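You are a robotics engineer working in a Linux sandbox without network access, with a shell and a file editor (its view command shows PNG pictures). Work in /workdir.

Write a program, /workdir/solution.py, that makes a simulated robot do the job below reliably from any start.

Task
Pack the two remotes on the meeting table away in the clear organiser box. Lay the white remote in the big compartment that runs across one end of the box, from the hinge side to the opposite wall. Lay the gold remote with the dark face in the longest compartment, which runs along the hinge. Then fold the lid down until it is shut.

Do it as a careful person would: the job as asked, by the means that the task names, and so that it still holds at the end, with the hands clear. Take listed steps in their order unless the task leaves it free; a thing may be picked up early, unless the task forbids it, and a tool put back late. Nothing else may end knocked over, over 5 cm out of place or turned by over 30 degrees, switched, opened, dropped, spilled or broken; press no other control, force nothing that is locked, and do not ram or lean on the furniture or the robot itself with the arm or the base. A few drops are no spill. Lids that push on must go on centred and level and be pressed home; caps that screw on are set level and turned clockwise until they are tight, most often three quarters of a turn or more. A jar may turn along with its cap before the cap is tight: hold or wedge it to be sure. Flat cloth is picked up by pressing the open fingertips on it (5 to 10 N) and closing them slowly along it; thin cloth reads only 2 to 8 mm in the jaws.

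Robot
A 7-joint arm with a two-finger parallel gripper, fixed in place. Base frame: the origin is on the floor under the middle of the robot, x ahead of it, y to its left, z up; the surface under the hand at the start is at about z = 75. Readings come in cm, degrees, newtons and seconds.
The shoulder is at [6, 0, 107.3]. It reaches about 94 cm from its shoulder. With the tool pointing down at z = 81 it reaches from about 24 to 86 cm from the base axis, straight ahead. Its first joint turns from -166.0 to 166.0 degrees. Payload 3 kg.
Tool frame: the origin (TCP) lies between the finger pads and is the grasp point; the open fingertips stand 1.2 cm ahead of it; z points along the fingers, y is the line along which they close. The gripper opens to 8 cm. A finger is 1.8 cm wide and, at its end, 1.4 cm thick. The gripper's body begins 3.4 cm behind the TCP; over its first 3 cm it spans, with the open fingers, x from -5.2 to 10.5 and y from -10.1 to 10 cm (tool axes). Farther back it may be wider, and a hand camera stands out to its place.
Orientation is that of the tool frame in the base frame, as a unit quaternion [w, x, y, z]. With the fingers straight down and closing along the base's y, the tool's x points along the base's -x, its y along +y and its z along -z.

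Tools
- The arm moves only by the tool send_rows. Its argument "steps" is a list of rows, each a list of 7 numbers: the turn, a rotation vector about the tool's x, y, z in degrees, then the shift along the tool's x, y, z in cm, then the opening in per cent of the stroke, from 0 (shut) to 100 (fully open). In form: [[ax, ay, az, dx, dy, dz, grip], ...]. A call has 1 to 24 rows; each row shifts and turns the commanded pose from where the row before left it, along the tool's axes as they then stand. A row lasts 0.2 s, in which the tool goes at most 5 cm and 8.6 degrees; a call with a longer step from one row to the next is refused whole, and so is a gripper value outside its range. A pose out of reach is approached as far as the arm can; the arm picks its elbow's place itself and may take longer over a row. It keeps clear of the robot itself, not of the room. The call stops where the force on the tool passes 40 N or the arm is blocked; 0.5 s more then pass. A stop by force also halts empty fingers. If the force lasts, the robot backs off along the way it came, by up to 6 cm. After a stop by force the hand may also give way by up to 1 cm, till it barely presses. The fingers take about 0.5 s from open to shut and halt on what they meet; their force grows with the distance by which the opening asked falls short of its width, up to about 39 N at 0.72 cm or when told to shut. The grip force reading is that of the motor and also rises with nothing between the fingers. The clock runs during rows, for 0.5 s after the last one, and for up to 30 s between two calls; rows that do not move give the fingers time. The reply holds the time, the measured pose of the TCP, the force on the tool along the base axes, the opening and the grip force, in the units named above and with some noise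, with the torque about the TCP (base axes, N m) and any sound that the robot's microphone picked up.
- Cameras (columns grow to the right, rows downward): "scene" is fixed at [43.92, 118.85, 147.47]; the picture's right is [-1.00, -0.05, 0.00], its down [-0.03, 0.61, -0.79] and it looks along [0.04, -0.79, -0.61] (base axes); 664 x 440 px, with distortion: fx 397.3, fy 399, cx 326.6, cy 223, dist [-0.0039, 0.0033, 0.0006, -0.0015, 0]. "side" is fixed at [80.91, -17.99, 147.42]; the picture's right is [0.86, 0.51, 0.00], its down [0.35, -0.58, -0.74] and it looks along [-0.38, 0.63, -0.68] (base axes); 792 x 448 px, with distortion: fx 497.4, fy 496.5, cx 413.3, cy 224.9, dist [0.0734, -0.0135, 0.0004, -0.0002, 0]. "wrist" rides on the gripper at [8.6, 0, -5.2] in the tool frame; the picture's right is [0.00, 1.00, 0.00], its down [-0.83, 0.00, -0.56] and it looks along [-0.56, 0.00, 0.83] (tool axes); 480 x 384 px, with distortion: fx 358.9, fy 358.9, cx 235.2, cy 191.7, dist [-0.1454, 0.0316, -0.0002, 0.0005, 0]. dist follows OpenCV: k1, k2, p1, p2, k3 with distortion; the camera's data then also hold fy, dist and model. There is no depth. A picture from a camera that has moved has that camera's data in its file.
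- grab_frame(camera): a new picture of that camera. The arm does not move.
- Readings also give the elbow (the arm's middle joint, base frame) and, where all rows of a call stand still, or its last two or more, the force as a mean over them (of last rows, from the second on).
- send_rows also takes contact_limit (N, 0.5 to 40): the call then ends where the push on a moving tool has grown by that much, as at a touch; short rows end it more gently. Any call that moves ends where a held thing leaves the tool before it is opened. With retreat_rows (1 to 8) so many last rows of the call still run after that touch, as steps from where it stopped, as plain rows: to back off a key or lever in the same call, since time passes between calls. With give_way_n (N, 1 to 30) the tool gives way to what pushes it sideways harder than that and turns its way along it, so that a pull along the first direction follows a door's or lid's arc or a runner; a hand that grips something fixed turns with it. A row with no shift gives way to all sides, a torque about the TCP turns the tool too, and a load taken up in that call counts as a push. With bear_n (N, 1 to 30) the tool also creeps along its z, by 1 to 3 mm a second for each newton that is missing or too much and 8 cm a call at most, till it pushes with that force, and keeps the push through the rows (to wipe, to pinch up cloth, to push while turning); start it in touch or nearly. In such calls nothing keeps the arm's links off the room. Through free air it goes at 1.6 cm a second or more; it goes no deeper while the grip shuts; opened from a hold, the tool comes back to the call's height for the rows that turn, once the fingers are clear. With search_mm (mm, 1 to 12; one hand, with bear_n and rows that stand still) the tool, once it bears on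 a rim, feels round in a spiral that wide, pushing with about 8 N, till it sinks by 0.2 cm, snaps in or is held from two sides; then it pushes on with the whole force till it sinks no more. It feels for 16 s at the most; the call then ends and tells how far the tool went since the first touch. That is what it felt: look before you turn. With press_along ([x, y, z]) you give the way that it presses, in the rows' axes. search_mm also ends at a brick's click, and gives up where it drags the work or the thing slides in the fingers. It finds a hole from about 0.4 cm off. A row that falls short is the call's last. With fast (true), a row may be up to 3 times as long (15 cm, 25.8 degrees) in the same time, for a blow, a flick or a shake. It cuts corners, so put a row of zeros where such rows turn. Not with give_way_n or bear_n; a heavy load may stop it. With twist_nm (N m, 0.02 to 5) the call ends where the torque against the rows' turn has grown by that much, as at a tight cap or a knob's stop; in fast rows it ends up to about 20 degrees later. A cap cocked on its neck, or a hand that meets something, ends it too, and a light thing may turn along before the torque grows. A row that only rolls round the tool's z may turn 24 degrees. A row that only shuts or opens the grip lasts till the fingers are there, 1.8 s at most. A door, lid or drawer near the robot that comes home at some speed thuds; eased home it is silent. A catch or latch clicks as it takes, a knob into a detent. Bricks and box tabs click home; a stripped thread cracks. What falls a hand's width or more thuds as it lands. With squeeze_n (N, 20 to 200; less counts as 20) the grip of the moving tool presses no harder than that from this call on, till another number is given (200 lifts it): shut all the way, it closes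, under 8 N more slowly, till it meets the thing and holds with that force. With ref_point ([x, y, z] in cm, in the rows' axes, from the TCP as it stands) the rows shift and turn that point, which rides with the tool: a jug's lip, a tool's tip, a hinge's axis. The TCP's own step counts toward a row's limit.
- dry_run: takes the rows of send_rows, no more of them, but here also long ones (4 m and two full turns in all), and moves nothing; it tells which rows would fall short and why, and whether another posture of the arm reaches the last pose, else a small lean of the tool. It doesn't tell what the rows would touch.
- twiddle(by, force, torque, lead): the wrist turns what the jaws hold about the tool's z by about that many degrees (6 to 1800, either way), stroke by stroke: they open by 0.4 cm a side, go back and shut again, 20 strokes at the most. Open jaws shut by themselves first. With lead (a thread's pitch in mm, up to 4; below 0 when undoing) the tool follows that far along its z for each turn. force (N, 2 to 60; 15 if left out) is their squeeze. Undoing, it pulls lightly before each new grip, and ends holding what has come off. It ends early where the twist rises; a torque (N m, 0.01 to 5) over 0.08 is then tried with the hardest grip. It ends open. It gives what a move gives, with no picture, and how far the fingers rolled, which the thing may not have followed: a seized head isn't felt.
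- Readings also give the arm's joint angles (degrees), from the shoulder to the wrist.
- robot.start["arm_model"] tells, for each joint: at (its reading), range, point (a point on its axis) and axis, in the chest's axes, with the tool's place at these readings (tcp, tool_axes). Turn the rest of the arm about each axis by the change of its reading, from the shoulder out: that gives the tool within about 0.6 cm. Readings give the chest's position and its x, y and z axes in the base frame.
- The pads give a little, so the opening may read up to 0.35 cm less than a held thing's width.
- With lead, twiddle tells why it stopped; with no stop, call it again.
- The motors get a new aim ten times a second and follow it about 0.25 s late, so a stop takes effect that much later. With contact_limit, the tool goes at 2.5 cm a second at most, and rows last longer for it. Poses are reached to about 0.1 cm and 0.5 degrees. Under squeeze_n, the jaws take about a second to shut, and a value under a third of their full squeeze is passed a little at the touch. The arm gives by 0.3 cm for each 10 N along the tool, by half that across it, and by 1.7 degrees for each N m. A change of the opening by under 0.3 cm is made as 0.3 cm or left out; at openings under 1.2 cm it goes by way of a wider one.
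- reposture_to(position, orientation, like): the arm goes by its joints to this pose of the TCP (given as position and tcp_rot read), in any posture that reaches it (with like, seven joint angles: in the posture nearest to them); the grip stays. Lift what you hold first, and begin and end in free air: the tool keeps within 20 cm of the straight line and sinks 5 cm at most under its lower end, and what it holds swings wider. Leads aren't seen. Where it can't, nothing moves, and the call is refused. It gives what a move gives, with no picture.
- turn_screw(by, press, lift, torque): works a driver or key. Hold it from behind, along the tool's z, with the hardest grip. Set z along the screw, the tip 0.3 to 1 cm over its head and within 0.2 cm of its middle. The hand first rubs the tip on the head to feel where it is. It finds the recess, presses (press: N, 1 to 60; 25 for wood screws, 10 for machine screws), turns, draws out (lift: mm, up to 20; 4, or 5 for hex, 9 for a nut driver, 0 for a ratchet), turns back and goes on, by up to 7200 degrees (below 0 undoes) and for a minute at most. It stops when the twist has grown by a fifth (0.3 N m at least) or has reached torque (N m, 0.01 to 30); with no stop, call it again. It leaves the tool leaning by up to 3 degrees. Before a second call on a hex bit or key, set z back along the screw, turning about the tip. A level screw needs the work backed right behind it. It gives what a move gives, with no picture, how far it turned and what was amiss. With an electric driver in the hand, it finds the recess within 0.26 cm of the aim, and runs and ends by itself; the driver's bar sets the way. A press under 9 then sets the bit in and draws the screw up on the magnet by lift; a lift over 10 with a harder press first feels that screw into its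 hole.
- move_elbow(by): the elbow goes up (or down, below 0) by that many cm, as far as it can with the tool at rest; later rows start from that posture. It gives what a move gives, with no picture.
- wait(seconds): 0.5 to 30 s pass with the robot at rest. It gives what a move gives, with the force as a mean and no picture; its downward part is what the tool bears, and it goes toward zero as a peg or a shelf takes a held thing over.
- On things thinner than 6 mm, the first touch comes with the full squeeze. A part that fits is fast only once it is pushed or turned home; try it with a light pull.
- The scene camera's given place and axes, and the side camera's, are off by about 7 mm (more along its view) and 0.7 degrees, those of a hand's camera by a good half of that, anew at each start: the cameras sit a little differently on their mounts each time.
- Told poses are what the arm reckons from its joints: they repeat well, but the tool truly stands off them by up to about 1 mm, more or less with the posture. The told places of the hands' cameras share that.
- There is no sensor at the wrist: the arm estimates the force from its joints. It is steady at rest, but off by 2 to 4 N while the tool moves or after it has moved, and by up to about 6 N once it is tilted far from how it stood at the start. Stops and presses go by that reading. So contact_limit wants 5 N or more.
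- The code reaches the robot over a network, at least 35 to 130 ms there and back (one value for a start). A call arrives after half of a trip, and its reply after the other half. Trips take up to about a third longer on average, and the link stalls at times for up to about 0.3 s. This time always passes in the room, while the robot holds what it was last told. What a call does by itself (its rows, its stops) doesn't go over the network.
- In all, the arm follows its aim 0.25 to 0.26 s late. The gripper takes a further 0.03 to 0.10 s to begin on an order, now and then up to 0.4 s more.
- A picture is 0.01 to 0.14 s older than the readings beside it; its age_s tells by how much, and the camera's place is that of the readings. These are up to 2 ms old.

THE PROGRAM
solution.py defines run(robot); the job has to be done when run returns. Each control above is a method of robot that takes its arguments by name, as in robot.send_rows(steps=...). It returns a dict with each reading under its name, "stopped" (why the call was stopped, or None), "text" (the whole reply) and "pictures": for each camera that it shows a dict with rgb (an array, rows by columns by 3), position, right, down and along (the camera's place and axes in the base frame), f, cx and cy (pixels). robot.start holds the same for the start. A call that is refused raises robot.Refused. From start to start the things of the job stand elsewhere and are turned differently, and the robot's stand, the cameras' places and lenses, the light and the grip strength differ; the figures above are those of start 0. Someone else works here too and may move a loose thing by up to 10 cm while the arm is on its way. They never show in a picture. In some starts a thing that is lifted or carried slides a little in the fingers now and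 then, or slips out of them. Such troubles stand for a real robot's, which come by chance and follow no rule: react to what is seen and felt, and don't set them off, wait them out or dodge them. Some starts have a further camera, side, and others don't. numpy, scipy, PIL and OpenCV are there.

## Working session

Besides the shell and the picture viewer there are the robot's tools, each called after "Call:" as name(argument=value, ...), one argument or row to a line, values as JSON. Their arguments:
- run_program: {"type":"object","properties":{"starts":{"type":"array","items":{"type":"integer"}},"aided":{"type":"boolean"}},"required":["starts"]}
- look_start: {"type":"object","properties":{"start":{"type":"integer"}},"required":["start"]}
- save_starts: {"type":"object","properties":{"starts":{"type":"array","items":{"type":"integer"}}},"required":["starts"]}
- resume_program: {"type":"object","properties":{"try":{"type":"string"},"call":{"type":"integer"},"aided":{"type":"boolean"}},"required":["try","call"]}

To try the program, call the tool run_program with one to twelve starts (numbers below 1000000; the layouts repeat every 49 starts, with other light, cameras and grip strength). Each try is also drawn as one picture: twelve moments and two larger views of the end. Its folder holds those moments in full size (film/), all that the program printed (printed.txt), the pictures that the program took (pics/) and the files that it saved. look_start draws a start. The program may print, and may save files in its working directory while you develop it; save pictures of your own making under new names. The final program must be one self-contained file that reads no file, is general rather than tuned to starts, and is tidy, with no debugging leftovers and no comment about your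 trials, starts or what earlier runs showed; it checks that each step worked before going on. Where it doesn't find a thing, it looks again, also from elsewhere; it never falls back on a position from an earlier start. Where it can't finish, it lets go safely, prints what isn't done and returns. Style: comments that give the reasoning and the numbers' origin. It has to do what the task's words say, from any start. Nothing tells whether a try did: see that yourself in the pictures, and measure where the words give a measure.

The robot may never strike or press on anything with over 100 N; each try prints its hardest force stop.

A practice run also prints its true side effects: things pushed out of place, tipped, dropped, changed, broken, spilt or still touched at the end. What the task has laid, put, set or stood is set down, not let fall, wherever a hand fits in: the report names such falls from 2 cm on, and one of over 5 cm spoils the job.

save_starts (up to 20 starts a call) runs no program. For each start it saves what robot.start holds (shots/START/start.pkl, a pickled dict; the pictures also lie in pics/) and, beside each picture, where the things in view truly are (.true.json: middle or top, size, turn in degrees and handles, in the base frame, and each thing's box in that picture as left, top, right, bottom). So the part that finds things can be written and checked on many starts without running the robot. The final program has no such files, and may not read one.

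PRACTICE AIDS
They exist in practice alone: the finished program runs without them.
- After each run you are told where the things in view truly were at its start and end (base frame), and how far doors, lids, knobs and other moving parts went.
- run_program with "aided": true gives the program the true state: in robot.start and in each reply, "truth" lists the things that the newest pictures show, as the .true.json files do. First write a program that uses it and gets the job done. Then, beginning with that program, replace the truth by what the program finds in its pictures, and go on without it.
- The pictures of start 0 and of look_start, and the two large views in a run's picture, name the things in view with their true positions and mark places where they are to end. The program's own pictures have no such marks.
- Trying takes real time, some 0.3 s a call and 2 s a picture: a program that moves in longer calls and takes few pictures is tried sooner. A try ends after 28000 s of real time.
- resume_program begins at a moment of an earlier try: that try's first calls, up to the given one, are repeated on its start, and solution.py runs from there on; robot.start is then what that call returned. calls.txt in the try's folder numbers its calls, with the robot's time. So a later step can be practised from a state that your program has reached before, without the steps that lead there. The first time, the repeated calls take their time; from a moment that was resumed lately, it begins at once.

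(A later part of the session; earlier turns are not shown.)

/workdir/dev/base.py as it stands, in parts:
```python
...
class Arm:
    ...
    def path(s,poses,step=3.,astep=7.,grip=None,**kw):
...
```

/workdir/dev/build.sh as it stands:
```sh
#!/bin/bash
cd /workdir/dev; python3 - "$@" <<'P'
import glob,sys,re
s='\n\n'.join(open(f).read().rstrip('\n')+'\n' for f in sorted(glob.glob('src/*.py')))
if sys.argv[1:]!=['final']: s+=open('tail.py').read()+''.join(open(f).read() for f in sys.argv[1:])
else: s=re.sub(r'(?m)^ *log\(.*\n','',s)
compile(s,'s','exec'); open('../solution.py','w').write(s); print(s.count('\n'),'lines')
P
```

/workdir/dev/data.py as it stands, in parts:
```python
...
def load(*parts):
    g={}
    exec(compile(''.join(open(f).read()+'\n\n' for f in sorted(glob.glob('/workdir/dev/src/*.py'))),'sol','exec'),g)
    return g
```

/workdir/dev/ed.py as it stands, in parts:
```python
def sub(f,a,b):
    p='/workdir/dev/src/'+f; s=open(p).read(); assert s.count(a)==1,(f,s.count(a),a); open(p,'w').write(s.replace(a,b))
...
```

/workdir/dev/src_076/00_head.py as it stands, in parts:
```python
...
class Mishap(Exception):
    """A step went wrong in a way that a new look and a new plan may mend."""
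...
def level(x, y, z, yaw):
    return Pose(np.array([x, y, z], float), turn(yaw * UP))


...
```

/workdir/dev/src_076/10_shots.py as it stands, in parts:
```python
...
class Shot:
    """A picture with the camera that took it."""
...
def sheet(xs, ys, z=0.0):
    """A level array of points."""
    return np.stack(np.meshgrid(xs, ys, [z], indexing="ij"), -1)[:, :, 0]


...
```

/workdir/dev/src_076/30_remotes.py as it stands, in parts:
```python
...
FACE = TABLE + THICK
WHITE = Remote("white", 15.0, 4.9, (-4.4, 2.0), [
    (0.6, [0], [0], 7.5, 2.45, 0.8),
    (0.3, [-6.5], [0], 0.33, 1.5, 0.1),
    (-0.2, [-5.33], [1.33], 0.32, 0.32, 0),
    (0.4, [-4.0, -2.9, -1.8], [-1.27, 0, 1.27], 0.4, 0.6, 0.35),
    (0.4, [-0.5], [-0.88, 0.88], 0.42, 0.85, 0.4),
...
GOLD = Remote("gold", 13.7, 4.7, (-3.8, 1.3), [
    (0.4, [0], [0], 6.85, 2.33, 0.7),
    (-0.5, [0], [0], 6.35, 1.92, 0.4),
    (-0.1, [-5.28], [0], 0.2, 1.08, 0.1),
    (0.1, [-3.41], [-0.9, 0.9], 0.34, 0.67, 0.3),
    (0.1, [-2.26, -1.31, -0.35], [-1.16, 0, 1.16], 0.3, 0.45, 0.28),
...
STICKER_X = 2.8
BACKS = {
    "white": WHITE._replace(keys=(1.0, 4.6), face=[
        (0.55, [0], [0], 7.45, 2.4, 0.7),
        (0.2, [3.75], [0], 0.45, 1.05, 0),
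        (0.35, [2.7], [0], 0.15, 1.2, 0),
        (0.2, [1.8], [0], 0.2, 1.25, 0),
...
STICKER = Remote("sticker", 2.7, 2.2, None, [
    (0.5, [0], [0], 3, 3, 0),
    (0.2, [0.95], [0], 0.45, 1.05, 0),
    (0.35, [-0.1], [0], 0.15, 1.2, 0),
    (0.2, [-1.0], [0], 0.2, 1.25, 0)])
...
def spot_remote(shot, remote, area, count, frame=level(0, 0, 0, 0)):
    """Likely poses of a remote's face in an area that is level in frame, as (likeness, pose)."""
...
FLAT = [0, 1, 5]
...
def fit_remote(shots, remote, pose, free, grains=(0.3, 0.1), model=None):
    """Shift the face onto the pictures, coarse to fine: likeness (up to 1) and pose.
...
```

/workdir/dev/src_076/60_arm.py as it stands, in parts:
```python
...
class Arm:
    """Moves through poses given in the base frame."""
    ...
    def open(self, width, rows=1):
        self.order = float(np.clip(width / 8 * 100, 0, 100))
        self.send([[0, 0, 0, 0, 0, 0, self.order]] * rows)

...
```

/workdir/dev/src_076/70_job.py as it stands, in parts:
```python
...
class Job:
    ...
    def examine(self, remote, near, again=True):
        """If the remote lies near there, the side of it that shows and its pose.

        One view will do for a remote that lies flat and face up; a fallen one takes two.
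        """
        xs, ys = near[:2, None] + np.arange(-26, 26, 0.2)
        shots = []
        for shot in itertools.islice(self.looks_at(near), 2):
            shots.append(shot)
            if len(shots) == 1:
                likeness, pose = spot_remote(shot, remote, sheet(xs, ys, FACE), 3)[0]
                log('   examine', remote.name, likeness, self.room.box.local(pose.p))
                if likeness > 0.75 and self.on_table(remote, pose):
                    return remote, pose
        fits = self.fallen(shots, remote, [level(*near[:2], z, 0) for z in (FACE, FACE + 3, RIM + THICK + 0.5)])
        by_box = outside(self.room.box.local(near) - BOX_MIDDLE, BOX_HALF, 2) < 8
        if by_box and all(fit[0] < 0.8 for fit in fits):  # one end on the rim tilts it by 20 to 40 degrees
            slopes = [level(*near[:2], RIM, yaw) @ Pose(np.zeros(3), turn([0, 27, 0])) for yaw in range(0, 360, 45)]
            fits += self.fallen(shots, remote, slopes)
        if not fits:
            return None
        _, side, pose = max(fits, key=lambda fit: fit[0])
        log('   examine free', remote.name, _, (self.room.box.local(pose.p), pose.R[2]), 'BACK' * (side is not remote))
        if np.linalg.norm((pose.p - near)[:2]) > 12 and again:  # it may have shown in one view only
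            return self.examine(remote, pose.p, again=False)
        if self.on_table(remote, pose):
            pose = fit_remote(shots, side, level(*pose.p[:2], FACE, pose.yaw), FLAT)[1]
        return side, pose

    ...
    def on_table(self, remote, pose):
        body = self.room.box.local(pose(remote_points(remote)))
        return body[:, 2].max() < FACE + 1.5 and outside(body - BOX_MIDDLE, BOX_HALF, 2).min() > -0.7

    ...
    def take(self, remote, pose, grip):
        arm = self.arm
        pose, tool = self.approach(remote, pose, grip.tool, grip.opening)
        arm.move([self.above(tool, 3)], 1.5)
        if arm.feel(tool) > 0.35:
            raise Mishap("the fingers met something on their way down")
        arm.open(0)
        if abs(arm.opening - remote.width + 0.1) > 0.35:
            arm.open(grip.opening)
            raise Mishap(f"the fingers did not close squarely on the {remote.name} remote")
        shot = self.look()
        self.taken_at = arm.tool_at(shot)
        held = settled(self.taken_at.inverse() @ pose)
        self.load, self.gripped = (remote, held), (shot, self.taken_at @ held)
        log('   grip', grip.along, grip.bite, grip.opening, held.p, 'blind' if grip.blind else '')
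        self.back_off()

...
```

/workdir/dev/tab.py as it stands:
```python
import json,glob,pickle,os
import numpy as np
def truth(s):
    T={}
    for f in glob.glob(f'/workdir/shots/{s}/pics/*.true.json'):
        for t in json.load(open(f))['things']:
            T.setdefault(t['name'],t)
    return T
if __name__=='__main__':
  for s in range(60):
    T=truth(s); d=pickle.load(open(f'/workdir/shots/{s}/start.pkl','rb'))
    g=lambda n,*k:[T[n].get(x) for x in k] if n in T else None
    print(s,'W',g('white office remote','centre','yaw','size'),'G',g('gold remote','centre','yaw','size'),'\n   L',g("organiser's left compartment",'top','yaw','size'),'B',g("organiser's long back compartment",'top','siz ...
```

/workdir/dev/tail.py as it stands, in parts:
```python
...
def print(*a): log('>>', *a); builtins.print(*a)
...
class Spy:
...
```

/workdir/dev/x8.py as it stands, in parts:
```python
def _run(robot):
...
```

```bash
cd /workdir/dev; grep -v "^#.* pic" ../runs/079_start248/log.txt | cut -c1-200 | sed -n 1,90p
```

```text
#5 t110.0  reposture<untwist<first n2 p[47.78, 29.1, 115.04] F[3.6, -1.4, 1.2] w8.0 q[50, -10, -14, 118, -2, 72, 2]   []
     lid 85.9 box [58.5 36. ] 0 | [-21.6  -7.1  76. ] -108 180 | [-23.6  19.8  75.9] 65 0
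#6 t111.9 reposture_to reposture<reposture<untwist<first n0 p[42.91, 25.78, 115.0] F[2.6, 1.6, -1.0] w8.0 q[34, -20, 1, 128, 0, 72, -45]   
#7 t112.7  open<survey<first n1 p[42.92, 25.79, 115.0] F[2.6, 1.6, -1.0] w8.0 q[34, -20, 1, 128, 0, 72, -45]   
#10 t119.5  overhead<survey<first n9 p[46.7, 27.72, 107.01] F[2.0, -0.3, 0.8] w8.0 q[28, -9, 6, 129, 1, 60, 0]   
#12 t124.0  overhead<survey<first n17 p[48.61, 44.51, 106.99] F[2.7, 0.6, 0.9] w8.0 q[35, 12, 12, 103, -3, 65, 92]   
#14 t129.1  overhead<survey<first n22 p[55.39, 27.91, 106.97] F[1.9, 0.6, 0.8] w8.0 q[19, 3, 10, 115, 0, 62, -33]   
#15 t130.7  overhead<survey<first n5 p[56.97, 24.09, 107.0] F[2.5, 1.8, -1.1] w8.0 q[16, 3, 9, 115, 0, 62, -63]   
== survey box [58.57 36.02] -0.03 fix [-0.09 -0.01  0.34 -0.19 -0.19  0.  ] 16.1s 
#18 t134.5  go<inspect n11 p[47.68, 29.2, 107.02] F[3.0, 1.0, 0.8] w8.0 q[20, -7, 15, 126, 2, 60, -1]   
#19 t135.3  open<inspect n1 p[47.68, 29.19, 107.0] F[2.9, 0.2, 0.9] w8.0 q[20, -7, 15, 126, 2, 60, -1]   
   met 0.9427083333333334 [58.6  36.04  0.  ] -0.03805529369573175
== refit_box box [58.6  36.04] -0.04 fix [-0.09 -0.01  0.34 -0.19 -0.19  0.  ] 0.0s True
   label 0.13383508 [0.94 0.   3.07]
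   lid seen 86.0
   in place white 0.37498426 [-6.23 12.19 77.  ]
   in place gold 0.37939942 [ -1.62 -15.11  77.  ]
#24 t152.7  looks_at<examine<find<advance n5 p[30.88, 23.16, 106.95] F[2.7, 0.4, 0.4] w8.0 q[29, -39, 13, 154, 9, 64, -8]   
   examine white 0.7512033 [-21.6  -7.1  76.8]
   laying height 1.5627884999621955
#28 t158.5  open<approach<take<pack<advance n1 p[30.92, 23.17, 106.96] F[2.5, 0.4, 0.5] w6.9 q[29, -39, 13, 154, 9, 64, -8]   
#30 t160.4  go<approach<take<pack<advance n6 p[37.62, 31.35, 85.71] F[1.8, -0.3, 0.3] w6.9 q[30, 7, 15, 148, -4, 26, -24]   
   close look 0.6211985 0.07493933209324241 0.9277699176216732
#32 t162.1  take<pack<advance n5 p[38.85, 34.85, 79.36] F[4.0, 0.1, 0.2] w6.9 q[34, 22, 11, 140, -12, 19, -17]   
#33 t163.9  feel<take<pack<advance n6 p[38.9, 34.91, 76.41] F[1.7, 0.5, -0.7] w6.9 q[35, 26, 9, 139, -14, 15, -15]   
#34 t165.3  open<take<pack<advance n1 p[38.88, 34.91, 76.39] F[1.5, 0.6, 0.0] w4.9 q[36, 26, 9, 139, -14, 15, -15]   
     lid 85.9 box [58.5 36. ] 0 | [-21.6  -7.1  76.1] -108 180 | [-23.6  19.8  75.9] 65 0
   grip -1.0 1.6 6.9 [ 6.3  -0.   -0.48] 
#36 t167.0  back_off<take<pack<advance n5 p[38.82, 34.8, 82.93] F[1.8, 0.2, -0.7] w4.9 q[32, 16, 14, 141, -10, 24, -19]   
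     lid 85.9 box [58.5 36. ] 0 | [-21.6  -7.3  82.6] -107 179 | [-23.6  19.8  75.9] 65 0
   boxcheck 0.7079770565032959 0.7079770565032959
   boxcheck 0.7595149278640747 0.7595149278640747
   in hand 0.989529 [ 0. -0. -0.] [0.  0.1 0. ]
#41 t171.5  go<pack<advance n12 p[61.22, 47.63, 88.83] F[2.7, 0.9, -0.9] w4.9 q[46, 40, -5, 91, -6, 41, 47]   
     lid 85.9 box [58.5 36. ] 0 | [-3.4 11.6 87.3] -180 169 | [-23.6  19.8  75.9] 65 0
#42 t173.1  go<pack<advance n5 p[64.05, 47.56, 85.95] F[2.4, -0.8, -0.9] w4.9 q[44, 46, -5, 84, -6, 41, 45]   
     lid 85.9 box [58.5 36. ] 0 | [-0.6 11.5 84.4] -180 169 | [-23.6  19.8  75.9] 65 0
   in hand 0.9415679 [ 0.01 -0.    0.01] [0.   0.08 0.  ]
#44 t176.6  feel<pack<advance n14 p[64.62, 47.54, 79.31] F[1.2, -0.1, 1.0] w4.9 q[44, 54, -5, 80, -6, 38, 46]   
     lid 85.9 box [58.5 36. ] 0 | [ 0.  11.5 77.8] -180 169 | [-23.6  19.8  75.9] 65 0
#45 t178.0  open<let_go<pack<advance n3 p[64.62, 47.53, 79.31] F[1.3, 0.6, 1.6] w5.4 q[44, 54, -5, 80, -6, 38, 46]   
     lid 85.9 box [58.5 35.8] 0 | [ 0.2 12.2 76.2] -180 180 | [-23.6  20.   75.9] 65 0
#46 t179.6  back_off<let_go<pack<advance n5 p[64.12, 47.6, 85.86] F[3.2, -1.0, -0.2] w5.4 q[44, 46, -5, 83, -6, 42, 45]   
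#48 t182.4  go<inspect n9 p[47.72, 29.3, 107.05] F[1.8, -0.1, 2.4] w5.4 q[35, -6, 0, 126, 0, 60, 0]   
#49 t183.4  open<inspect n1 p[47.74, 29.31, 107.03] F[1.9, 0.2, 1.7] w8.0 q[35, -6, 0, 126, 0, 60, 0]   
   met 0.7708333333333334 [58.58 35.88  0.  ] -0.09315187648022287
== refit_box box [58.58 35.88] -0.09 fix [-0.09 -0.01  0.34 -0.19 -0.19  0.  ] 0.0s True
   label 0.095231354 [1.39 0.   0.82]
   lid seen 86.0
   in place white 0.53085995 [ 0.34 12.27 77.  ]
   in place gold 0.40418124 [ -1.62 -15.14  77.  ]
#54 t199.2  looks_at<examine<find<advance n4 p[52.39, 42.19, 106.93] F[-0.4, 0.2, 0.9] w8.0 q[39, 14, 4, 100, -2, 66, 1]   
   examine white 0.4718129 [-23.29  19.98  76.8 ]
#57 t204.1  looks_at<examine<find<advance n14 p[61.99, 40.32, 106.94] F[2.7, 2.4, 1.9] w8.0 q[29, 26, 8, 83, -4, 71, -79]   
   examine free white 0.81874317 (array([ 0.15, 12.31, 77.21]), array([ 0.01, -0.11,  0.99])) BACK
#62 t238.4  looks_at<examine<find<advance n14 p[30.89, 48.44, 107.15] F[2.4, 0.9, -1.3] w8.0 q[45, -1, 18, 119, 0, 61, 0]   
   examine gold 0.8445785 [-23.65  20.25  76.8 ]
   laying height 4.02970129523095
#66 t244.0  open<approach<take<pack<advance n1 p[30.89, 48.43, 107.14] F[2.3, -0.4, -1.9] w6.7 q[45, -1, 18, 119, 0, 61, 0]   
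#68 t246.1  go<approach<take<pack<advance n7 p[35.88, 58.17, 85.68] F[1.0, 1.2, 1.5] w6.7 q[51, 35, 12, 103, -11, 44, 4]   
   close look 0.86845875 0.04709322090652768 0.31385840896408157
#70 t247.9  take<pack<advance n5 p[37.25, 61.26, 79.29] F[3.3, 0.1, 0.3] w6.7 q[53, 47, 11, 92, -12, 42, 4]   
#71 t249.7  feel<take<pack<advance n6 p[37.29, 61.31, 76.43] F[2.4, -1.4, -0.7] w6.7 q[54, 50, 11, 91, -12, 40, 5]   
#72 t251.2  open<take<pack<advance n1 p[37.3, 61.3, 76.43] F[2.4, -1.1, -0.4] w4.64 q[54, 50, 11, 91, -13, 40, 5]   
     lid 85.9 box [58.5 35.8] 0 | [ 0.2 12.2 76.2] -180 180 | [-23.7  20.   75.9] 65 0
   grip 1.0 1.6 6.7 [ 5.59  0.   -0.38] 
#74 t252.8  back_off<take<pack<advance n5 p[37.24, 61.31, 82.84] F[3.4, 1.1, -2.4] w4.64 q[53, 43, 12, 93, -12, 45, 4]   
     lid 85.9 box [58.5 35.8] 0 | [ 0.2 12.2 76.2] -180 180 | [-23.7  20.1  82.4] 65 0
   boxcheck 0.7983197569847107 0.7983197569847107
   boxcheck 0.8542520999908447 0.8542520999908447
   in hand 0.999445 [-0.  0.  0.] [-0.    0.07 -0.  ]
#79 t258.4  go<pack<advance n15 p[58.39, 34.66, 90.79] F[1.1, 1.3, 0.5] w4.64 q[38, 24, -12, 130, -36, -16, -14]   
     lid 85.9 box [58.5 35.8] 0 | [ 0.2 12.2 76.2] -180 180 | [-0.2 -6.3 87.7] 73 39
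#80 t259.8  go<pack<advance n4 p[61.52, 34.65, 89.45] F[1.0, -0.5, -0.1] w4.64 q[30, 29, -6, 124, -39, -15, -13]   
     lid 85.9 box [58.5 35.8] 0 | [ 0.2 12.2 76.2] -180 180 | [ 3.  -6.3 86.4] 73 39
   in hand 0.97231483 [ 0.01 -0.   -0.01] [0.   0.08 0.  ]
#82 t263.1  feel<pack<advance n13 p[62.11, 34.64, 83.15] F[2.9, 1.5, -0.6] w4.64 q[36, 39, -12, 120, -34, -21, -15]   
     lid 85.9 box [58.5 35.8] 0 | [ 0.2 12.2 76.2] -180 180 | [ 3.6 -6.3 80.1] 73 39
#83 t264.6  open<let_go<pack<advance n3 p[62.1, 34.63, 83.15] F[2.3, 0.9, 0.1] w5.24 q[36, 39, -12, 121, -34, -22, -15]   
     lid 85.9 box [58.5 35.8] 0 | [ 0.2 12.2 76.2] -180 180 | [ 4.1 -5.4 76.1] 86 0
#84 t266.1  back_off<let_go<pack<advance n5 p[61.43, 34.69, 89.52] F[4.5, 0.8, -0.2] w5.24 q[29, 28, -4, 124, -39, -14, -14]   
#86 t269.2  go<inspect n10 p[47.77, 29.11, 107.07] F[1.2, -0.2, 1.7] w5.24 q[-7, -9, 40, 126, 6, 60, -5]   
#87 t270.1  open<inspect n1 p[47.79, 29.11, 107.06] F[1.4, -0.1, 1.5] w8.0 q[-7, -8, 40, 126, 6, 60, -5]   
   met 0.71875 [58.6  35.87  0.  ] -0.06600615961752473
== refit_box box [58.6  35.87] -0.07 fix [-0.09 -0.01  0.34 -0.19 -0.19  0.  ] 0.0s True
   label 0.10616666 [ 0.55 -0.    3.02]
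   lid seen 86.0
   in place white 0.5495136 [ 0.35 12.27 77.  ]
   in place gold 0.6220904 [ 4.21 -5.22 77.  ]
#92 t281.3  looks_at<examine<find<advance n4 p[52.84, 42.76, 106.89] F[2.1, 0.0, 1.4] w8.0 q[4, 20, 44, 98, -15, 68, 10]   
```

```bash
cd /workdir/dev; cat src/30_remotes.py
```

```text
# ---------------------------------------------------------------- the remotes

# A remote's frame lies in the middle of its face: x towards the display, z out of the face.
# face lists what is printed on it, measured in averaged close views, as
# (log brightness against the table, xs, ys, half length, half width, corner radius).
# keys is the stretch of x that carries keys, which no finger may press.
# shade is the mix of colours in which the face is drawn; hue is one that sets it off from the table.
Remote = namedtuple("Remote", "name length width keys face shade hue", defaults=(LIGHT, BLUENESS))
THICK = 1.8
FACE = TABLE + THICK
WHITE = Remote("white", 15.0, 4.9, (-4.4, 2.0), [
    (0.6, [0], [0], 7.5, 2.45, 0.8),
    (0.3, [-6.5], [0], 0.33, 1.5, 0.1),
    (-0.2, [-5.33], [1.33], 0.32, 0.32, 0),
    (0.4, [-4.0, -2.9, -1.8], [-1.27, 0, 1.27], 0.4, 0.6, 0.35),
    (0.4, [-0.5], [-0.88, 0.88], 0.42, 0.85, 0.4),
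    (0.4, [1.15], [-1.5, 1.5], 0.68, 0.55, 0.5),
    (0.35, [1.15], [0], 0.78, 0.78, 0.78),
    (0.3, [4.55], [0], 1.85, 1.48, 0)])
GOLD = Remote("gold", 13.7, 4.7, (-3.8, 1.3), [
    (0.4, [0], [0], 6.85, 2.33, 0.7),
    (-0.5, [0], [0], 6.35, 1.92, 0.4),
    (-0.1, [-5.28], [0], 0.2, 1.08, 0.1),
    (0.1, [-3.41], [-0.9, 0.9], 0.34, 0.67, 0.3),
    (0.1, [-2.26, -1.31, -0.35], [-1.16, 0, 1.16], 0.3, 0.45, 0.28),
    (0.1, [0.82], [-1.16, 0, 1.16], 0.43, 0.48, 0.4),
    (-0.3, [3.83], [0], 1.77, 1.56, 0)])
# Either remote as it shows when it lies face down, with the sticker standing in for the keys.
# The gold back mirrors the lamps, so its colour has to count as much as its brightness.
STICKER_X = 2.8
BACKS = {
    "white": WHITE._replace(keys=(1.0, 4.6), face=[
        (0.55, [0], [0], 7.45, 2.4, 0.7),
        (0.2, [3.75], [0], 0.45, 1.05, 0),
        (0.35, [2.7], [0], 0.15, 1.2, 0),
        (0.2, [1.8], [0], 0.2, 1.25, 0),
        (0.35, [-4.0], [0], 0.18, 0.2, 0.1)]),
    "gold": GOLD._replace(keys=(1.0, 4.6), shade=LIGHT + 3 * GREENNESS, hue=GREENNESS, face=[
        (0.55, [0], [0], 6.85, 2.3, 0.7),
        (0.4, [2.8], [0], 1.8, 1.55, 0),
        (0.1, [3.75], [0], 0.45, 1.05, 0),
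        (0.25, [2.7], [0], 0.15, 1.2, 0),
        (0.1, [1.8], [0], 0.2, 1.25, 0)])}
# The sticker by itself: a bar code and two lines of print.
STICKER = Remote("sticker", 2.7, 2.2, None, [
    (0.5, [0], [0], 3, 3, 0),
    (0.2, [0.95], [0], 0.45, 1.05, 0),
    (0.35, [-0.1], [0], 0.15, 1.2, 0),
    (0.2, [-1.0], [0], 0.2, 1.25, 0)])
# The label on the lid is found in the same way as a remote's face.
LABEL = Remote("label", 10.7, 1.2, None, [
    (0.35, [0], [0], 5.35, 0.6, 0),
    (-0.2, [-0.05], [0], 1.9, 0.38, 0),
    (0.05, [-4.05], [0], 0.85, 0.22, 0)])
LABEL_SHUT = level(-8.0, 1.2, 81.6, 90)


def outline(remote, points):
    return outside(points, (remote.length / 2, remote.width / 2), 0.6)


def draw(remote, points, step):
    image = np.zeros(points.shape[:2], np.float32)
    for tone, xs, ys, *half, corner in remote.face:
        for middle in grid(xs, ys, [0]):
            cover = np.clip(0.5 - outside(points - middle, half, corner) / step, 0, 1)
            image += cover * (tone - image)
    return image


def relief(image, step, grain):
    """Details from grain to 0.6 cm, clipped so that glare counts no more than print."""
    detail = np.tanh((smooth(image, grain / step) - smooth(image, 0.6 / step)) / 0.12)
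    return np.where(np.isfinite(image), detail, np.nan)


def spot_remote(shot, remote, area, count, frame=level(0, 0, 0, 0)):
    """Likely poses of a remote's face in an area that is level in frame, as (likeness, pose)."""
    step = area[1, 0, 0] - area[0, 0, 0]

    def stencil(points):
        edge = outline(remote, points)
        look = relief(draw(remote, points, step), step, 0.15) * (edge < 0.6)
        return look / np.abs(look).sum(), share(edge < -0.5) - share((edge > 0.5) & (edge < 2))

    shade, hue = (shot.sample(shot.mix(weights), frame(area)) for weights in (remote.shade, remote.hue))
    maps = [relief(shade, step, 0.15), np.tanh((hue - np.nanmedian(hue)) / 0.2) * 0.3]
    score, yaw = scan(area, maps, stencil, 10, range(0, 360, 5))
    fits = [fit_remote([shot], remote, frame @ end, FLAT, (0.3, 0.15))
            for _, pose in peaks(area, score, yaw, count, 3)
            for end in (pose, pose @ level(0, 0, 0, 180))]
    return sorted(fits, key=lambda fit: -fit[0])


# The ways a remote can be off, as shifts along and turns about its own x, y, z.
FLAT = [0, 1, 5]
GRIPPED = [0, 2, 4]
FREE = [0, 1, 2, 3, 4, 5]


def fit_remote(shots, remote, pose, free, grains=(0.3, 0.1), model=None):
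    """Shift the face onto the pictures, coarse to fine: likeness (up to 1) and pose.

    The face is drawn, or else its keys are cut from model, a picture and the remote's pose
    in it; the shine on the bevels around them changes too much to be compared.
    """
    if model:
        step, shade = 0.06, LIGHT
        points = sheet(np.arange(remote.keys[0] - 0.3, remote.keys[1] + 0.3, step), np.arange(-1.8, 1.8, step))
        drawing = model[0].sample(model[0].soft(shade, model[1].p), model[1](points))
        mask = np.isfinite(drawing)
    else:
        step, shade = 0.1, remote.shade
        points = sheet(np.arange(-9, 9, step), np.arange(-4, 4, step))
        drawing, mask = draw(remote, points, step), outline(remote, points) < 0.4

    def placed(x):
        change = np.zeros(6)
        change[free] = x - 10  # kept off zero, so that the derivatives' relative steps are even
        return pose @ Pose(change[:3], turn(change[3:] * 8))

    def misfit(x):
        face = placed(x)(points)
        seen = np.concatenate([relief(shot.sample(light, face), step, grain)[mask]
                               for shot, light in zip(shots, lights)])
        known = np.isfinite(seen)
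        a, b = np.nan_to_num(seen), look * known
        return a / (np.linalg.norm(a) + 1e-6) - b / (np.linalg.norm(b) + 1e-6), known.mean()

    x, lights = np.full(len(free), 10.0), [shot.soft(shade, pose.p) for shot in shots]
    for grain in grains:
        look = np.tile(relief(drawing, step, grain)[mask], len(shots))
        x = least_squares(lambda x: misfit(x)[0], x, diff_step=0.003, max_nfev=12, ftol=1e-3,
                          bounds=(5, 15)).x
    error, shown = misfit(x)
    return (1 - error @ error / 2) * min(1, shown / 0.5), placed(x)


def distinct(fits, apart):
    """The poses of fits, the likeliest first, less those that lie near a likelier one."""
    poses = [pose for _, pose in sorted(fits, key=lambda fit: -fit[0])]
    return [pose for i, pose in enumerate(poses) if all(pose.apart(other)[0] > apart for other in poses[:i])]


def spot_aslant(shot, remote, area, count, plane):
    """Likely poses of a remote's face that is parallel to plane, with its middle as high as plane's origin."""
    for likeness, seen in spot_remote(shot, remote, area, count, plane):
        ray = seen.p - shot.eye.p
        yield likeness, Pose(shot.eye.p + ray * (plane.p[2] - shot.eye.p[2]) / ray[2], seen.R)


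def fit_fallen(shots, remote, planes):
    """Poses in which a remote may lie about like one of planes, either way up, as (likeness, side, pose)."""
    area = sheet(*[np.arange(-26, 26, 0.2)] * 2)
    for side in (remote, BACKS[remote.name]):
        guesses = [guess for shot in shots for plane in planes for guess in spot_aslant(shot, side, area, 1, plane)]
        for _, guess in sorted(guesses, key=lambda guess: -guess[0])[:12]:
            likeness, pose = fit_remote(shots, side, guess, FREE, (0.5, 0.3, 0.15))
            # Other things reach 0.5 as a face.  Any long edge reaches 0.6 as a back, but 0.2 as its sticker.
            if side is remote and likeness > 0.6:
                yield likeness, side, pose
            elif side is not remote and likeness > 0.55:
                if fit_remote(shots, STICKER, pose @ level(STICKER_X, 0, 0, 0), [0, 1], [0.15])[0] > 0.4:
                    yield likeness, side, pose


def fit_standing(shots, remote, near):
    """Poses in which a remote may stand on a long edge near a place, as fit_fallen gives them.

    Its upper edge shows as a bright bar, with its face or its sticker under it.  The rest
    of its back is no help: upright, it mirrors the table.
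    """
    edge = Remote("edge", remote.length, THICK, None, [(0.6, [0], [0], remote.length / 2, 0.8, 0.4)], hue=LIGHT)
    area = sheet(*near[:2, None] + np.arange(-20, 20, 0.2), TABLE + remote.width - 0.3)
    bars = [fit_remote(shots, edge, pose, FLAT) for shot in shots for _, pose in spot_remote(shot, edge, area, 4)[::2]]
    looks = (remote, remote, 0), (BACKS[remote.name], STICKER, STICKER_X)
    log('   bars', max([l for l, p in bars] + [0]))
    for bar in distinct(bars, 2)[:3]:
        for shot, end, (side, look, x) in itertools.product(shots, (0, 180), looks):
            middle = level(*bar.p[:2], FLOOR + remote.width / 2, bar.yaw + end)
            upright = Pose(np.zeros(3), turn([-90 * np.sign(middle.local(shot.eye.p)[1]), 0, 0]))
            guess = middle @ upright @ level(x, 0, THICK / 2, 0)
            if unit(guess.local(shot.eye.p))[2] > 0.2:  # more edge-on, any spot looks like it
                likeness, pose = fit_remote([shot], look, guess, GRIPPED, (0.3, 0.15, 0.1))
                log('     standing', look.name, likeness, guess.local(pose.p), pose.apart(guess)[1]) if likeness > 0.5 else 0
                if likeness > 0.55 and np.all(np.less(pose.apart(guess), (1, 6))):
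                    yield likeness, side, pose @ level(-x, 0, 0, 0)


class Wood:
    """A map of where some picture shows bare table around the box."""

    def __init__(self, shots, box):
        self.box, span = box, np.arange(-60, 60, 0.5)
        area, bare = box(sheet(span, span, TABLE)), np.zeros((len(span),) * 2, bool)
        for shot in shots:
            tone = shot.sample(cv2.GaussianBlur(shot.tone, (0, 0), 1), area)
            if np.isfinite(tone[80:, 60:200]).any():
                tone -= np.nanmedian(tone[80:, 60:200], axis=(0, 1))  # mostly wood, by the box and behind it
                light = tone.mean(axis=2, keepdims=True)  # shadows change this, but not the hue
                bare |= (np.abs(tone - light).max(axis=2) < 0.08) & (np.abs(light[..., 0]) < 0.5)
        self.bare = cv2.erode(bare.astype(np.uint8), np.ones((5, 5), np.uint8)) > 0

    def doubt(self, points):
        """The share of points that are not known to have 1 cm of bare table around them."""
        u, v = np.clip(self.box.local(points)[..., :2] * 2 + 120, 0, 239).astype(int).reshape(-1, 2).T
        return 1 - self.bare[u, v].mean()
```

```bash
cd /workdir/dev; cat data.py | head -60; ls ../runs | wc -l; ls ../runs/*/p*_wrist.pkl | wc -l; grep -h "examine \(white\|gold\)" ../runs/0[5-7]*/log.txt | awk '{printf "%s %.2f\n",$2,$3}' | sort | uniq -c | awk '$3>0.6' | tr '\n' ';'
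```

```text
import pickle,glob,numpy as np,json
from tab import truth
def boxtruth(T):
    L=np.array(T["organiser's left compartment"]['top']); K=np.array(T["organiser's long back compartment"]['top'])
    a=T["organiser's left compartment"]['yaw']+90; u=np.array([np.cos(np.radians(a)),np.sin(np.radians(a))]); v=np.array([-u[1],u[0]])
    c=(L[:2]-.25*u-11.7*v+K[:2]-4.75*u+5.2*v+np.array(T['organiser lid']['pivot'][:2])-10.35*u)/3
    return c[0],c[1],a
def start(s): return pickle.load(open(f'/workdir/shots/{s}/start.pkl','rb'))
def load(*parts):
    g={}
    exec(compile(''.join(open(f).read()+'\n\n' for f in sorted(glob.glob('/workdir/dev/src/*.py'))),'sol','exec'),g)
    return g
257
4404
      2 gold 0.61;      3 gold 0.63;      1 gold 0.68;      3 gold 0.71;      4 gold 0.72;      1 gold 0.73;      2 gold 0.74;      2 gold 0.75;      2 gold 0.76;      2 gold 0.77;      1 gold 0.78;      1 gold 0.79;      6 gold 0.80;      3 gold 0.82;      4 gold 0.83;      6 gold 0.84;      6 gold 0.85;      4 gold 0.86;      2 gold 0.87;      1 gold 0.88;      2 gold 0.89;      2 gold 0.90;      4 gold 0.93;      3 gold 0.94;      1 gold 0.95;      2 white 0.64;      2 white 0.65;      3 white 0.75;      1 white 0.84;      1 white 0.86;      2 white 0.87;      7 white 0.88;      1 white 0.89;      1 white 0.90;      1 white 0.91;     16 white 0.92;     27 white 0.93;     24 white 0.94;     15 white 0.95;      7 white 0.96;
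```

```bash
cd /workdir/dev; export OMP_NUM_THREADS=1 OPENBLAS_NUM_THREADS=1; sed -n 1,107p src/10_shots.py | head -60; cat > /tmp/fb.py <<'P'
import sys,glob,pickle,numpy as np,re,os
sys.path.insert(0,'/workdir/dev')
from data import load
g=load(); g['log']=lambda *a:None; globals().update(g)
part=int(sys.argv[1])
files=sorted(glob.glob('/workdir/runs/0[5-7]*/p*_wrist.pkl'))
out=[]
for n,f in enumerate(files):
    if n%2!=part: continue
    d=pickle.load(open(f,'rb'))
    if not d.get('who','').startswith('look<looks_at<examine') and 'looks_at' not in d.get('who',''): continue
    T=d.get('truth') or {}
    shot=None
    for name,remote in (('white office remote',WHITE),('gold remote',GOLD)):
        t=T.get(name)
        if not t or t['centre'][2]>76.35: continue
        tilt=t.get('tilt',0)
        if 5<tilt<175: continue
        if shot is None: shot=Shot(d)
        c=np.array(t['centre'])
        if np.linalg.norm((c-shot.eye.p)[:2])>30: continue
        xs,ys=c[:2,None]+np.arange(-11,11,0.2)
        try: l,pose=spot_remote(shot,remote,sheet(xs,ys,FACE),1)[0]
        except Exception as e: continue
        if np.linalg.norm((pose.p-c)[:2])>2.5 or l<0.55: continue
        backs=[fit_remote([shot],BACKS[remote.name],pose@level(0,0,0,e),FLAT) for e in (0,180)]
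        lb,pb=max(backs,key=lambda x:x[0])
        ls=max(fit_remote([shot],STICKER,p@level(STICKER_X,0,0,0),[0,1],[0.15])[0] for _,p in backs)
        print(f[14:],remote.name,int(tilt>90),round(float(l),3),round(float(lb),3),round(float(ls),3),flush=True)
P
(timeout 560 python3 /tmp/fb.py 0 > /tmp/fb0.txt 2>&1 & timeout 560 python3 /tmp/fb.py 1 > /tmp/fb1.txt 2>&1; wait); wc -l /tmp/fb?.txt; tail -3 /tmp/fb0.txt
```

```text
# ---------------------------------------------------------------- pictures

# Mixes of red, green and blue.
LIGHT, BLUENESS, GREENNESS = np.full(3, 1 / 3), np.array([-1, 0, 1]), np.array([-1, 2, -1])


class Shot:
    """A picture with the camera that took it."""

    def __init__(self, picture):
        self.picture = picture
        self.told = Pose(np.array(picture["position"], float),
                         np.c_[picture["right"], picture["down"], picture["along"]])
        self.eye = self.told
        # Logarithms of the colours, so that contrasts do not depend on the light.
        self.tone = np.log(np.asarray(picture["rgb"], np.float32) + 8)
        self.blueness = self.mix(BLUENESS)

    def correct(self, fix):
        """Shift (fix[:3]) and turn (fix[3:]) the camera on its mount."""
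        self.eye = self.told @ Pose(np.asarray(fix[:3], float), turn(fix[3:]))
        return self

    def pixels(self, points):
        """Where points show in the picture; far outside it for those out of view."""
        pic, q = self.picture, self.eye.local(points)
        x, y = np.moveaxis(q[..., :2] / np.maximum(q[..., 2:], 1e-3), -1, 0)
        k1, k2, p1, p2, k3 = pic.get("dist", np.zeros(5))
        r2 = x * x + y * y
        gain = 1 + r2 * (k1 + r2 * (k2 + r2 * k3))
        col = pic["f"] * (x * gain + 2 * p1 * x * y + p2 * (r2 + 2 * x * x))
        row = pic.get("fy", pic["f"]) * (y * gain + 2 * p2 * x * y + p1 * (r2 + 2 * y * y))
        at = np.stack([col + pic["cx"], row + pic["cy"]], -1)
        return np.where((r2 < 1.6)[..., None], at, -1e3)  # beyond, the lens model folds back

    def mix(self, weights):
        return self.tone @ np.float32(weights)

    def soft(self, weights, place):
        """A mix without details finer than 0.04 cm at that place, which sampling would garble."""
        sigma = 0.04 * self.picture["f"] / max(np.linalg.norm(place - self.eye.p), 5)
        return cv2.GaussianBlur(self.mix(weights), (0, 0), sigma)

    def sample(self, image, points):
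        """Values of image at a 2-D array of points, NaN out of view."""
        return pick(image, self.pixels(points))


def pick(image, pixels):
    return cv2.remap(image, pixels.astype(np.float32), None, cv2.INTER_LINEAR,
                     borderValue=(np.nan,) * 4)


def sheet(xs, ys, z=0.0):
    """A level array of points."""
    return np.stack(np.meshgrid(xs, ys, [z], indexing="ij"), -1)[:, :, 0]


def smooth(image, sigma):
    """Gaussian blur that passes over NaN."""
  175 /tmp/fb0.txt
  170 /tmp/fb1.txt
  345 total
075_start211/p129_wrist.pkl white 0 0.809 0.578 0.445
079_start248/p058_wrist.pkl white 1 0.619 0.859 0.911
079_start248/p096_wrist.pkl white 1 0.596 0.831 0.916
```

```bash
cd /workdir/dev; python3 - <<'P'
import numpy as np
R=[l.split() for f in ('/tmp/fb0.txt','/tmp/fb1.txt') for l in open(f) if l.startswith('0')]
for name in ('white','gold'):
  for back in '01':
    A=np.array([[float(x) for x in r[3:]] for r in R if r[1]==name and r[2]==back])
    if not len(A): continue
    print(name,'back' if back=='1' else 'face',len(A))
    print('  face ',np.percentile(A[:,0],[0,5,50,95,100]).round(2))
    print('  back ',np.percentile(A[:,1],[0,5,50,95,100]).round(2))
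    print('  diff ',np.percentile(A[:,0]-A[:,1],[0,5,50,95,100]).round(2))
    print('  stick',np.percentile(A[:,2],[0,5,50,95,100]).round(2))
    B=A[A[:,0]>0.7]
    if len(B): print('  >0.7 n',len(B),'diff',np.percentile(B[:,0]-B[:,1],[0,5,50,95,100]).round(2))
P
awk '$3==0 && $4-$5<0.05' /tmp/fb?.txt; echo; awk '$3==1 && $4-$5>-0.05' /tmp/fb?.txt
```

```text
white face 210
  face  [0.57 0.72 0.88 0.95 0.96]
  back  [0.4  0.46 0.63 0.76 0.79]
  diff  [0.05 0.12 0.24 0.3  0.34]
  stick [0.15 0.43 0.53 0.59 0.62]
  >0.7 n 200 diff [0.05 0.13 0.24 0.31 0.34]
white back 26
  face  [0.57 0.58 0.64 0.79 0.79]
  back  [0.81 0.82 0.89 0.91 0.93]
  diff  [-0.26 -0.26 -0.24 -0.12 -0.1 ]
  stick [0.87 0.88 0.92 0.93 0.93]
  >0.7 n 8 diff [-0.17 -0.16 -0.14 -0.11 -0.1 ]
gold face 107
  face  [0.61 0.66 0.86 0.93 0.95]
  back  [-0.    0.05  0.22  0.4   0.44]
  diff  [0.18 0.28 0.65 0.87 0.93]
  stick [0.24 0.27 0.36 0.44 0.47]
  >0.7 n 92 diff [0.33 0.42 0.68 0.87 0.93]
050_start119/p019_wrist.pkl white 0 0.795 0.749 0.593
```

```bash
cd /workdir/dev; ls ../runs/077_start248/pics | tail -14 | tr '\n' ' '; python3 - <<'P'
from PIL import Image
import glob
a=sorted(glob.glob('../runs/077_start248/pics/*_wrist.png'))
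print(a[-4:])
fs=['../runs/076_start248/pics/048_wrist.png','../runs/076_start248/pics/056_wrist.png']+a[-2:]
W=Image.new('RGB',(480*4,384))
for i,f in enumerate(fs): W.paste(Image.open(f),(i*480,0))
W.save('/tmp/m.png')
P
```

```text
060_scene.json 060_scene.png 061_side.json 061_side.png 062_wrist.json 062_wrist.png 065_scene.json 065_scene.png 066_side.json 066_side.png 067_wrist.json 067_wrist.png ['../runs/077_start248/pics/062_wrist.png', '../runs/077_start248/pics/067_wrist.png']
```

View /tmp/m.png

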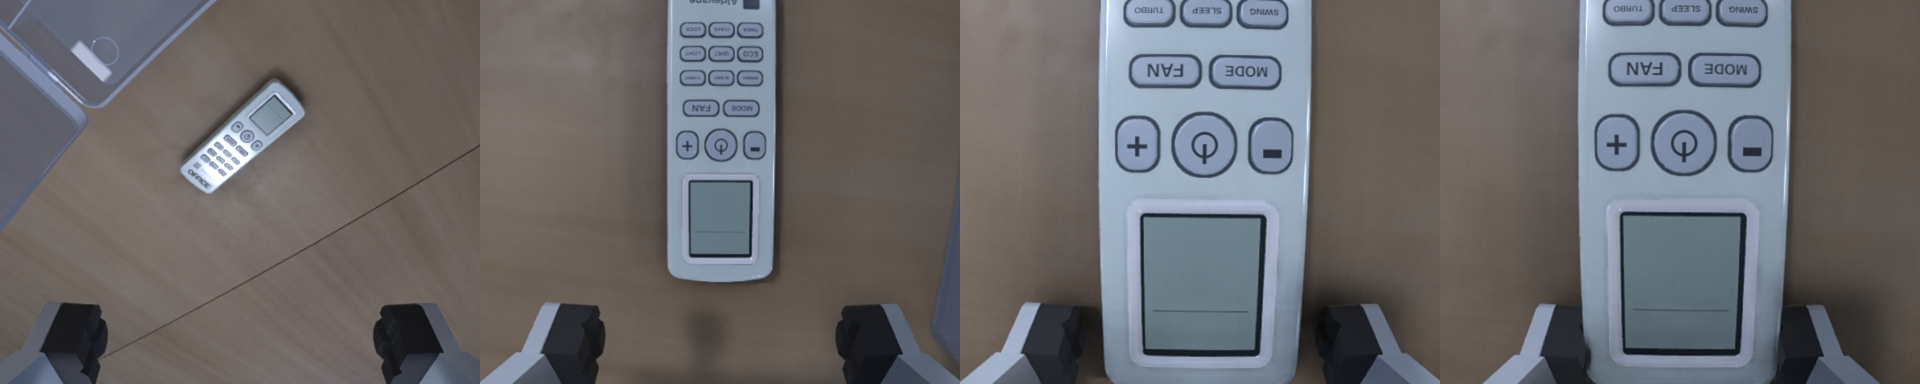

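```bash
cd /workdir/dev; cat ed.py; python3 - <<'P'
from ed import *
sub('70_job.py','''        arm.open(0)
        if abs(arm.opening - remote.width + 0.1) > 0.35:
''','''        with contextlib.suppress(Mishap):  # a stop by force halts the fingers, which the opening shows
            arm.open(0)
        if abs(arm.opening - remote.width + 0.1) > 0.35:
''')
sub('70_job.py','''                if likeness > 0.75 and self.on_table(remote, pose):
''','''                if likeness > max(0.75, back_likeness(shot, remote, pose)) and self.on_table(remote, pose):
''')
sub('30_remotes.py','''def distinct(fits, apart):''','''def back_likeness(shot, remote, pose):
    """How well a remote's back fits at a pose; the outline alone gives it up to 0.8 as a face."""
    return max(fit_remote([shot], BACKS[remote.name], pose @ level(0, 0, 0, end), FLAT)[0] for end in (0, 180))


def distinct(fits, apart):''')
P
./build.sh x51.py; diff -r src src_076
```

```text
def sub(f,a,b):
    p='/workdir/dev/src/'+f; s=open(p).read(); assert s.count(a)==1,(f,s.count(a),a); open(p,'w').write(s.replace(a,b))
def between(f,a,b,new):
    p='/workdir/dev/src/'+f; s=open(p).read(); i=s.index(a); j=s.index(b,i) if b else len(s); open(p,'w').write(s[:i]+new+s[j:])
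1890 lines
diff -r src/30_remotes.py src_076/30_remotes.py
139,143d138
< def back_likeness(shot, remote, pose):
<     """How well a remote's back fits at a pose; the outline alone gives it up to 0.8 as a face."""
<     return max(fit_remote([shot], BACKS[remote.name], pose @ level(0, 0, 0, end), FLAT)[0] for end in (0, 180))
< 
< 
diff -r src/70_job.py src_076/70_job.py
230c230
<                 if likeness > max(0.75, back_likeness(shot, remote, pose)) and self.on_table(remote, pose):
---
>                 if likeness > 0.75 and self.on_table(remote, pose):
322,323c322
<         with contextlib.suppress(Mishap):  # a stop by force halts the fingers, which the opening shows
<             arm.open(0)
---
>         arm.open(0)
```

Call:
resume_program(
  try="076_start248",
  call=53,
  aided=true,
)

```text
start 248: the program ran to its end; ended at 416 s after 161 calls; force stops 0; side effects: gold remote was let fall 3 cm into its place; picture: runs/080_start248/film.png
truly, at the start (base frame, cm): white office remote middle [62.7, 61.6, 75.9], turned 95.0 degrees; organiser's left compartment top [58.7, 47.7, 75.2], turned -90.0 degrees; gold remote middle [34.9, 55.8, 75.9], turned -25.0 degrees; organiser's long back compartment top [63.2, 30.8, 75.2], turned -90.0 degrees; organiser lid middle [69.1, 36.0, 90.4], turned to 86.0 degrees (shut 0.0, open 191.0)
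truly, at the end (base frame, cm): white office remote middle [58.5, 47.4, 76.1], turned -89.0 degrees; organiser's left compartment top [58.7, 47.7, 75.2], turned -90.0 degrees; gold remote middle [62.4, 31.4, 76.1], turned -8.0 degrees; organiser's long back compartment top [63.2, 30.9, 75.2], turned -90.0 degrees; organiser lid middle [58.7, 36.0, 81.3], turned to -0.0 degrees (shut 0.0, open 191.0); organiser latch middle [48.0, 36.0, 80.0], turned to 26.0 degrees (shut 0.0, open 80.0); organiser box middle [58.4, 36.0, 77.7], turned -90.0 degrees; timer key middle [60.9, 29.4, 77.1], slid to -0.0 (shut 0.0, open 0.1); minus key middle [61.0, 28.3, 77.1], slid to -0.0 (shut 0.0, open 0.1); eco key middle [61.1, 30.4, 77.1], slid to -0.0 (shut 0.0, open 0.1); swing key middle [61.2, 31.3, 77.1], slid to -0.0 (shut 0.0, open 0.1); mode key middle [61.3, 32.4, 77.1], slid to -0.0 (shut 0.0, open 0.1); clean key middle [62.1, 29.3, 77.1], slid to -0.0 (shut 0.0, open 0.1); quiet key middle [62.2, 30.2, 77.1], slid to -0.0 (shut 0.0, open 0.1); sleep key middle [62.3, 31.1, 77.1], slid to -0.0 (shut 0.0, open 0.1); fan key middle [62.5, 32.3, 77.1], slid to -0.0 (shut 0.0, open 0.1)
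truly, parts that move: organiser lid turns from 0 (shut) to 191 (open) degrees: 86 at the start, -0 to 86 on the way, -0 at the end; organiser latch turns from 0 (shut) to 80 (open) degrees: 26 at the start, 26 to 26 on the way, 26 at the end; minus key slides from 0 (shut) to 1 (open) mm: -0 at the start, -0 to -0 on the way, -0 at the end; mode key slides from 0 (shut) to 1 (open) mm: -0 at the start, -0 to -0 on the way, -0 at the end; swing key slides from 0 (shut) to 1 (open) mm: -0 at the start, -0 to -0 on the way, -0 at the end; power key slides from 0 (shut) to 1 (open) mm: -0 at the start, -0 to -0 on the way, -0 at the end; eco key slides from 0 (shut) to 1 (open) mm: -0 at the start, -0 to -0 on the way, -0 at the end; timer key slides from 0 (shut) to 1 (open) mm: -0 at the start, -0 to -0 on the way, -0 at the end
```

```bash
cd /workdir/dev; grep -v "^#.* pic" ../runs/080_start248/log.txt | grep -v "^#" | cut -c1-200 | sed -n 1,60p
```

```text
     lid 85.9 box [58.5 36. ] 0 | [-21.6  -7.1  76. ] -108 180 | [-23.6  19.8  75.9] 65 0
== survey box [58.54 36.02] -0.01 fix [-0.1  -0.04  0.33 -0.19 -0.14 -0.02] 18.3s 
   met 0.9479166666666666 [58.57 36.04  0.  ] 0.024534820888087776
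== refit_box box [58.57 36.04] 0.02 fix [-0.1  -0.04  0.33 -0.19 -0.14 -0.02] 0.1s True
   label 0.14429665 [0.92 0.   3.14]
   lid seen 86.0
   in place white 0.3683579 [-6.37  2.04 77.  ]
   in place gold 0.38495272 [-6.15  1.86 77.  ]
   examine white 0.7499933 [-21.68  -7.11  76.8 ]
   examine free white 0.9547609 (array([-21.58,  -7.  ,  76.66]), array([0.02, 0.03, 1.  ])) BACK
   stage False 0.0 1.0 [-20.41  33.13  76.4 ] [ 0.  0. -1.] 21.384286388899852
   close look 0.9057896 0.0636465391266268 0.23482098338612956
     lid 85.9 box [58.5 36. ] 0 | [-21.6  -7.1  76. ] -109 180 | [-23.6  19.8  75.9] 65 0
   grip 1.0 1.6 6.9 [ 6.29  0.   -0.38] 
     lid 85.9 box [58.5 36. ] 0 | [-21.6  -7.2  82.6] -108 180 | [-23.6  19.8  75.9] 65 0
     lid 85.9 box [58.5 36. ] 0 | [-14.7  29.9  80. ] -30 180 | [-23.6  19.8  75.9] 65 0
     lid 85.9 box [58.5 36. ] 0 | [-14.8  29.8  76.1] -30 180 | [-23.6  19.8  75.9] 65 0
     lid 85.9 box [58.5 36. ] 0 | [-14.8  29.8  76. ] -30 180 | [-23.6  19.8  75.9] 65 0
   met 0.9375 [58.54 36.04  0.  ] -0.003328420369239807
== refit_box box [58.54 36.04] -0.00 fix [-0.1  -0.04  0.33 -0.19 -0.14 -0.02] 0.0s True
   label 0.13467294 [ 0.81 -0.    3.21]
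   lid seen 86.0
   in place white 0.659556763285504 [-14.75  29.58  77.  ]
   in place gold 0.39794385 [-6.15  1.85 77.  ]
   examine white 0.65080005 [-14.82  29.84  76.8 ]
   examine free white 0.928478 (array([-14.89,  29.8 ,  76.98]), array([0.01, 0.  , 1.  ])) BACK
   stage True 35.0 -1.0 [-21.    -9.49  76.7 ] [ 0.    0.87 -0.48] 14.148583574495717
   close look 0.90152454 0.17825118026987996 0.35628714085193297
     lid 85.9 box [58.5 36. ] 0 | [-14.8  29.8  76. ] -31 180 | [-23.6  19.8  75.9] 65 0
   grip -1.0 1.1399315828234895 6.9 [5.35 0.   3.96] 
     lid 85.9 box [58.5 36. ] 0 | [-14.8  29.8  82.7] -31 179 | [-23.6  19.8  75.9] 65 0
     lid 85.9 box [58.5 36. ] 0 | [-19.9   9.3  85.3] 85 91 | [-23.6  19.8  75.9] 65 0
     lid 85.9 box [58.5 36. ] 0 | [-21.1   8.3  86.4] 93 84 | [-23.6  19.8  75.9] 65 0
     lid 85.9 box [58.5 36. ] 0 | [-21.2   8.4  82.6] 93 84 | [-23.6  19.8  75.9] 65 0
     lid 85.9 box [58.5 36. ] 0 | [-21.    0.7  80.4] 90 39 | [-23.6  19.8  75.9] 65 0
     lid 85.9 box [58.5 36. ] 0 | [-20.9  -2.   76.5] 90 4 | [-23.6  19.8  75.9] 65 0
     lid 85.9 box [58.5 36. ] 0 | [-20.9  -1.9  75.9] 90 0 | [-23.6  19.8  75.9] 65 0
   met 0.9479166666666666 [58.56 36.04  0.  ] -0.0008797326818880816
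== refit_box box [58.56 36.04] -0.00 fix [-0.1  -0.04  0.33 -0.19 -0.14 -0.02] 0.0s True
   label 0.14963025 [1.03 0.   2.92]
   lid seen 86.0
   in place white 0.37722462 [-6.36  2.04 77.  ]
   in place gold 0.37189037 [ -1.62 -15.1   77.  ]
   examine white 0.92957705 [-20.93  -1.82  76.8 ]
   laying height 1.5614999599138457
   close look 0.9251966 0.13312892294534037 0.23696203763458354
     lid 85.9 box [58.5 36. ] 0 | [-20.9  -1.9  75.9] 91 0 | [-23.6  19.8  75.9] 65 0
   grip 1.0 1.6 6.9 [ 6.23 -0.   -0.43] 
     lid 85.9 box [58.5 36. ] 0 | [-20.8  -2.   82.5] 91 1 | [-23.6  19.8  75.9] 65 0
   boxcheck 0.741651177406311 0.741651177406311
   boxcheck 0.8009459972381592 0.8009459972381592
   in hand 0.99860203 [-0. -0.  0.] [-0.    0.12  0.  ]
     lid 85.9 box [58.5 36. ] 0 | [-3.5 11.4 87.1] 1 11 | [-23.6  19.8  75.9] 65 0
     lid 85.9 box [58.5 36. ] 0 | [-0.5 11.4 84.1] 0 11 | [-23.6  19.8  75.9] 65 0
   in hand 0.9793297 [-0.    0.    0.01] [0.   0.28 0.  ]
     lid 85.9 box [58.5 36. ] 0 | [-0.1 11.5 77.6] 1 11 | [-23.6  19.8  75.9] 65 0
     lid 85.9 box [58.5 36. ] 0 | [ 0.1 11.3 76.1] 1 0 | [-23.6  19.8  75.9] 65 0
   met 0.8020833333333334 [58.52 36.06  0.  ] -0.03185173692737102
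== refit_box box [58.52 36.06] -0.03 fix [-0.1  -0.04  0.33 -0.19 -0.14 -0.02] 0.0s True
   label 0.23880035 [0.42 0.   3.32]
```

```bash
cd /workdir/dev; cat > x56.py <<'E'

def run(robot):
    _open = Arm.open; state = {'n': 0}
    def faulty(self, width, rows=1):
        caller = traceback.extract_stack()[-2].name
        if width == 0 and caller == 'take' and state['n'] == 0:
            state['n'] = 1
            _open(self, 5.8); self.order = 0.0
            raise Mishap('faked force stop')
        return _open(self, width, rows)
    Arm.open = faulty
    _run(Spy(robot))
E
./build.sh x56.py
```

```text
1888 lines
```

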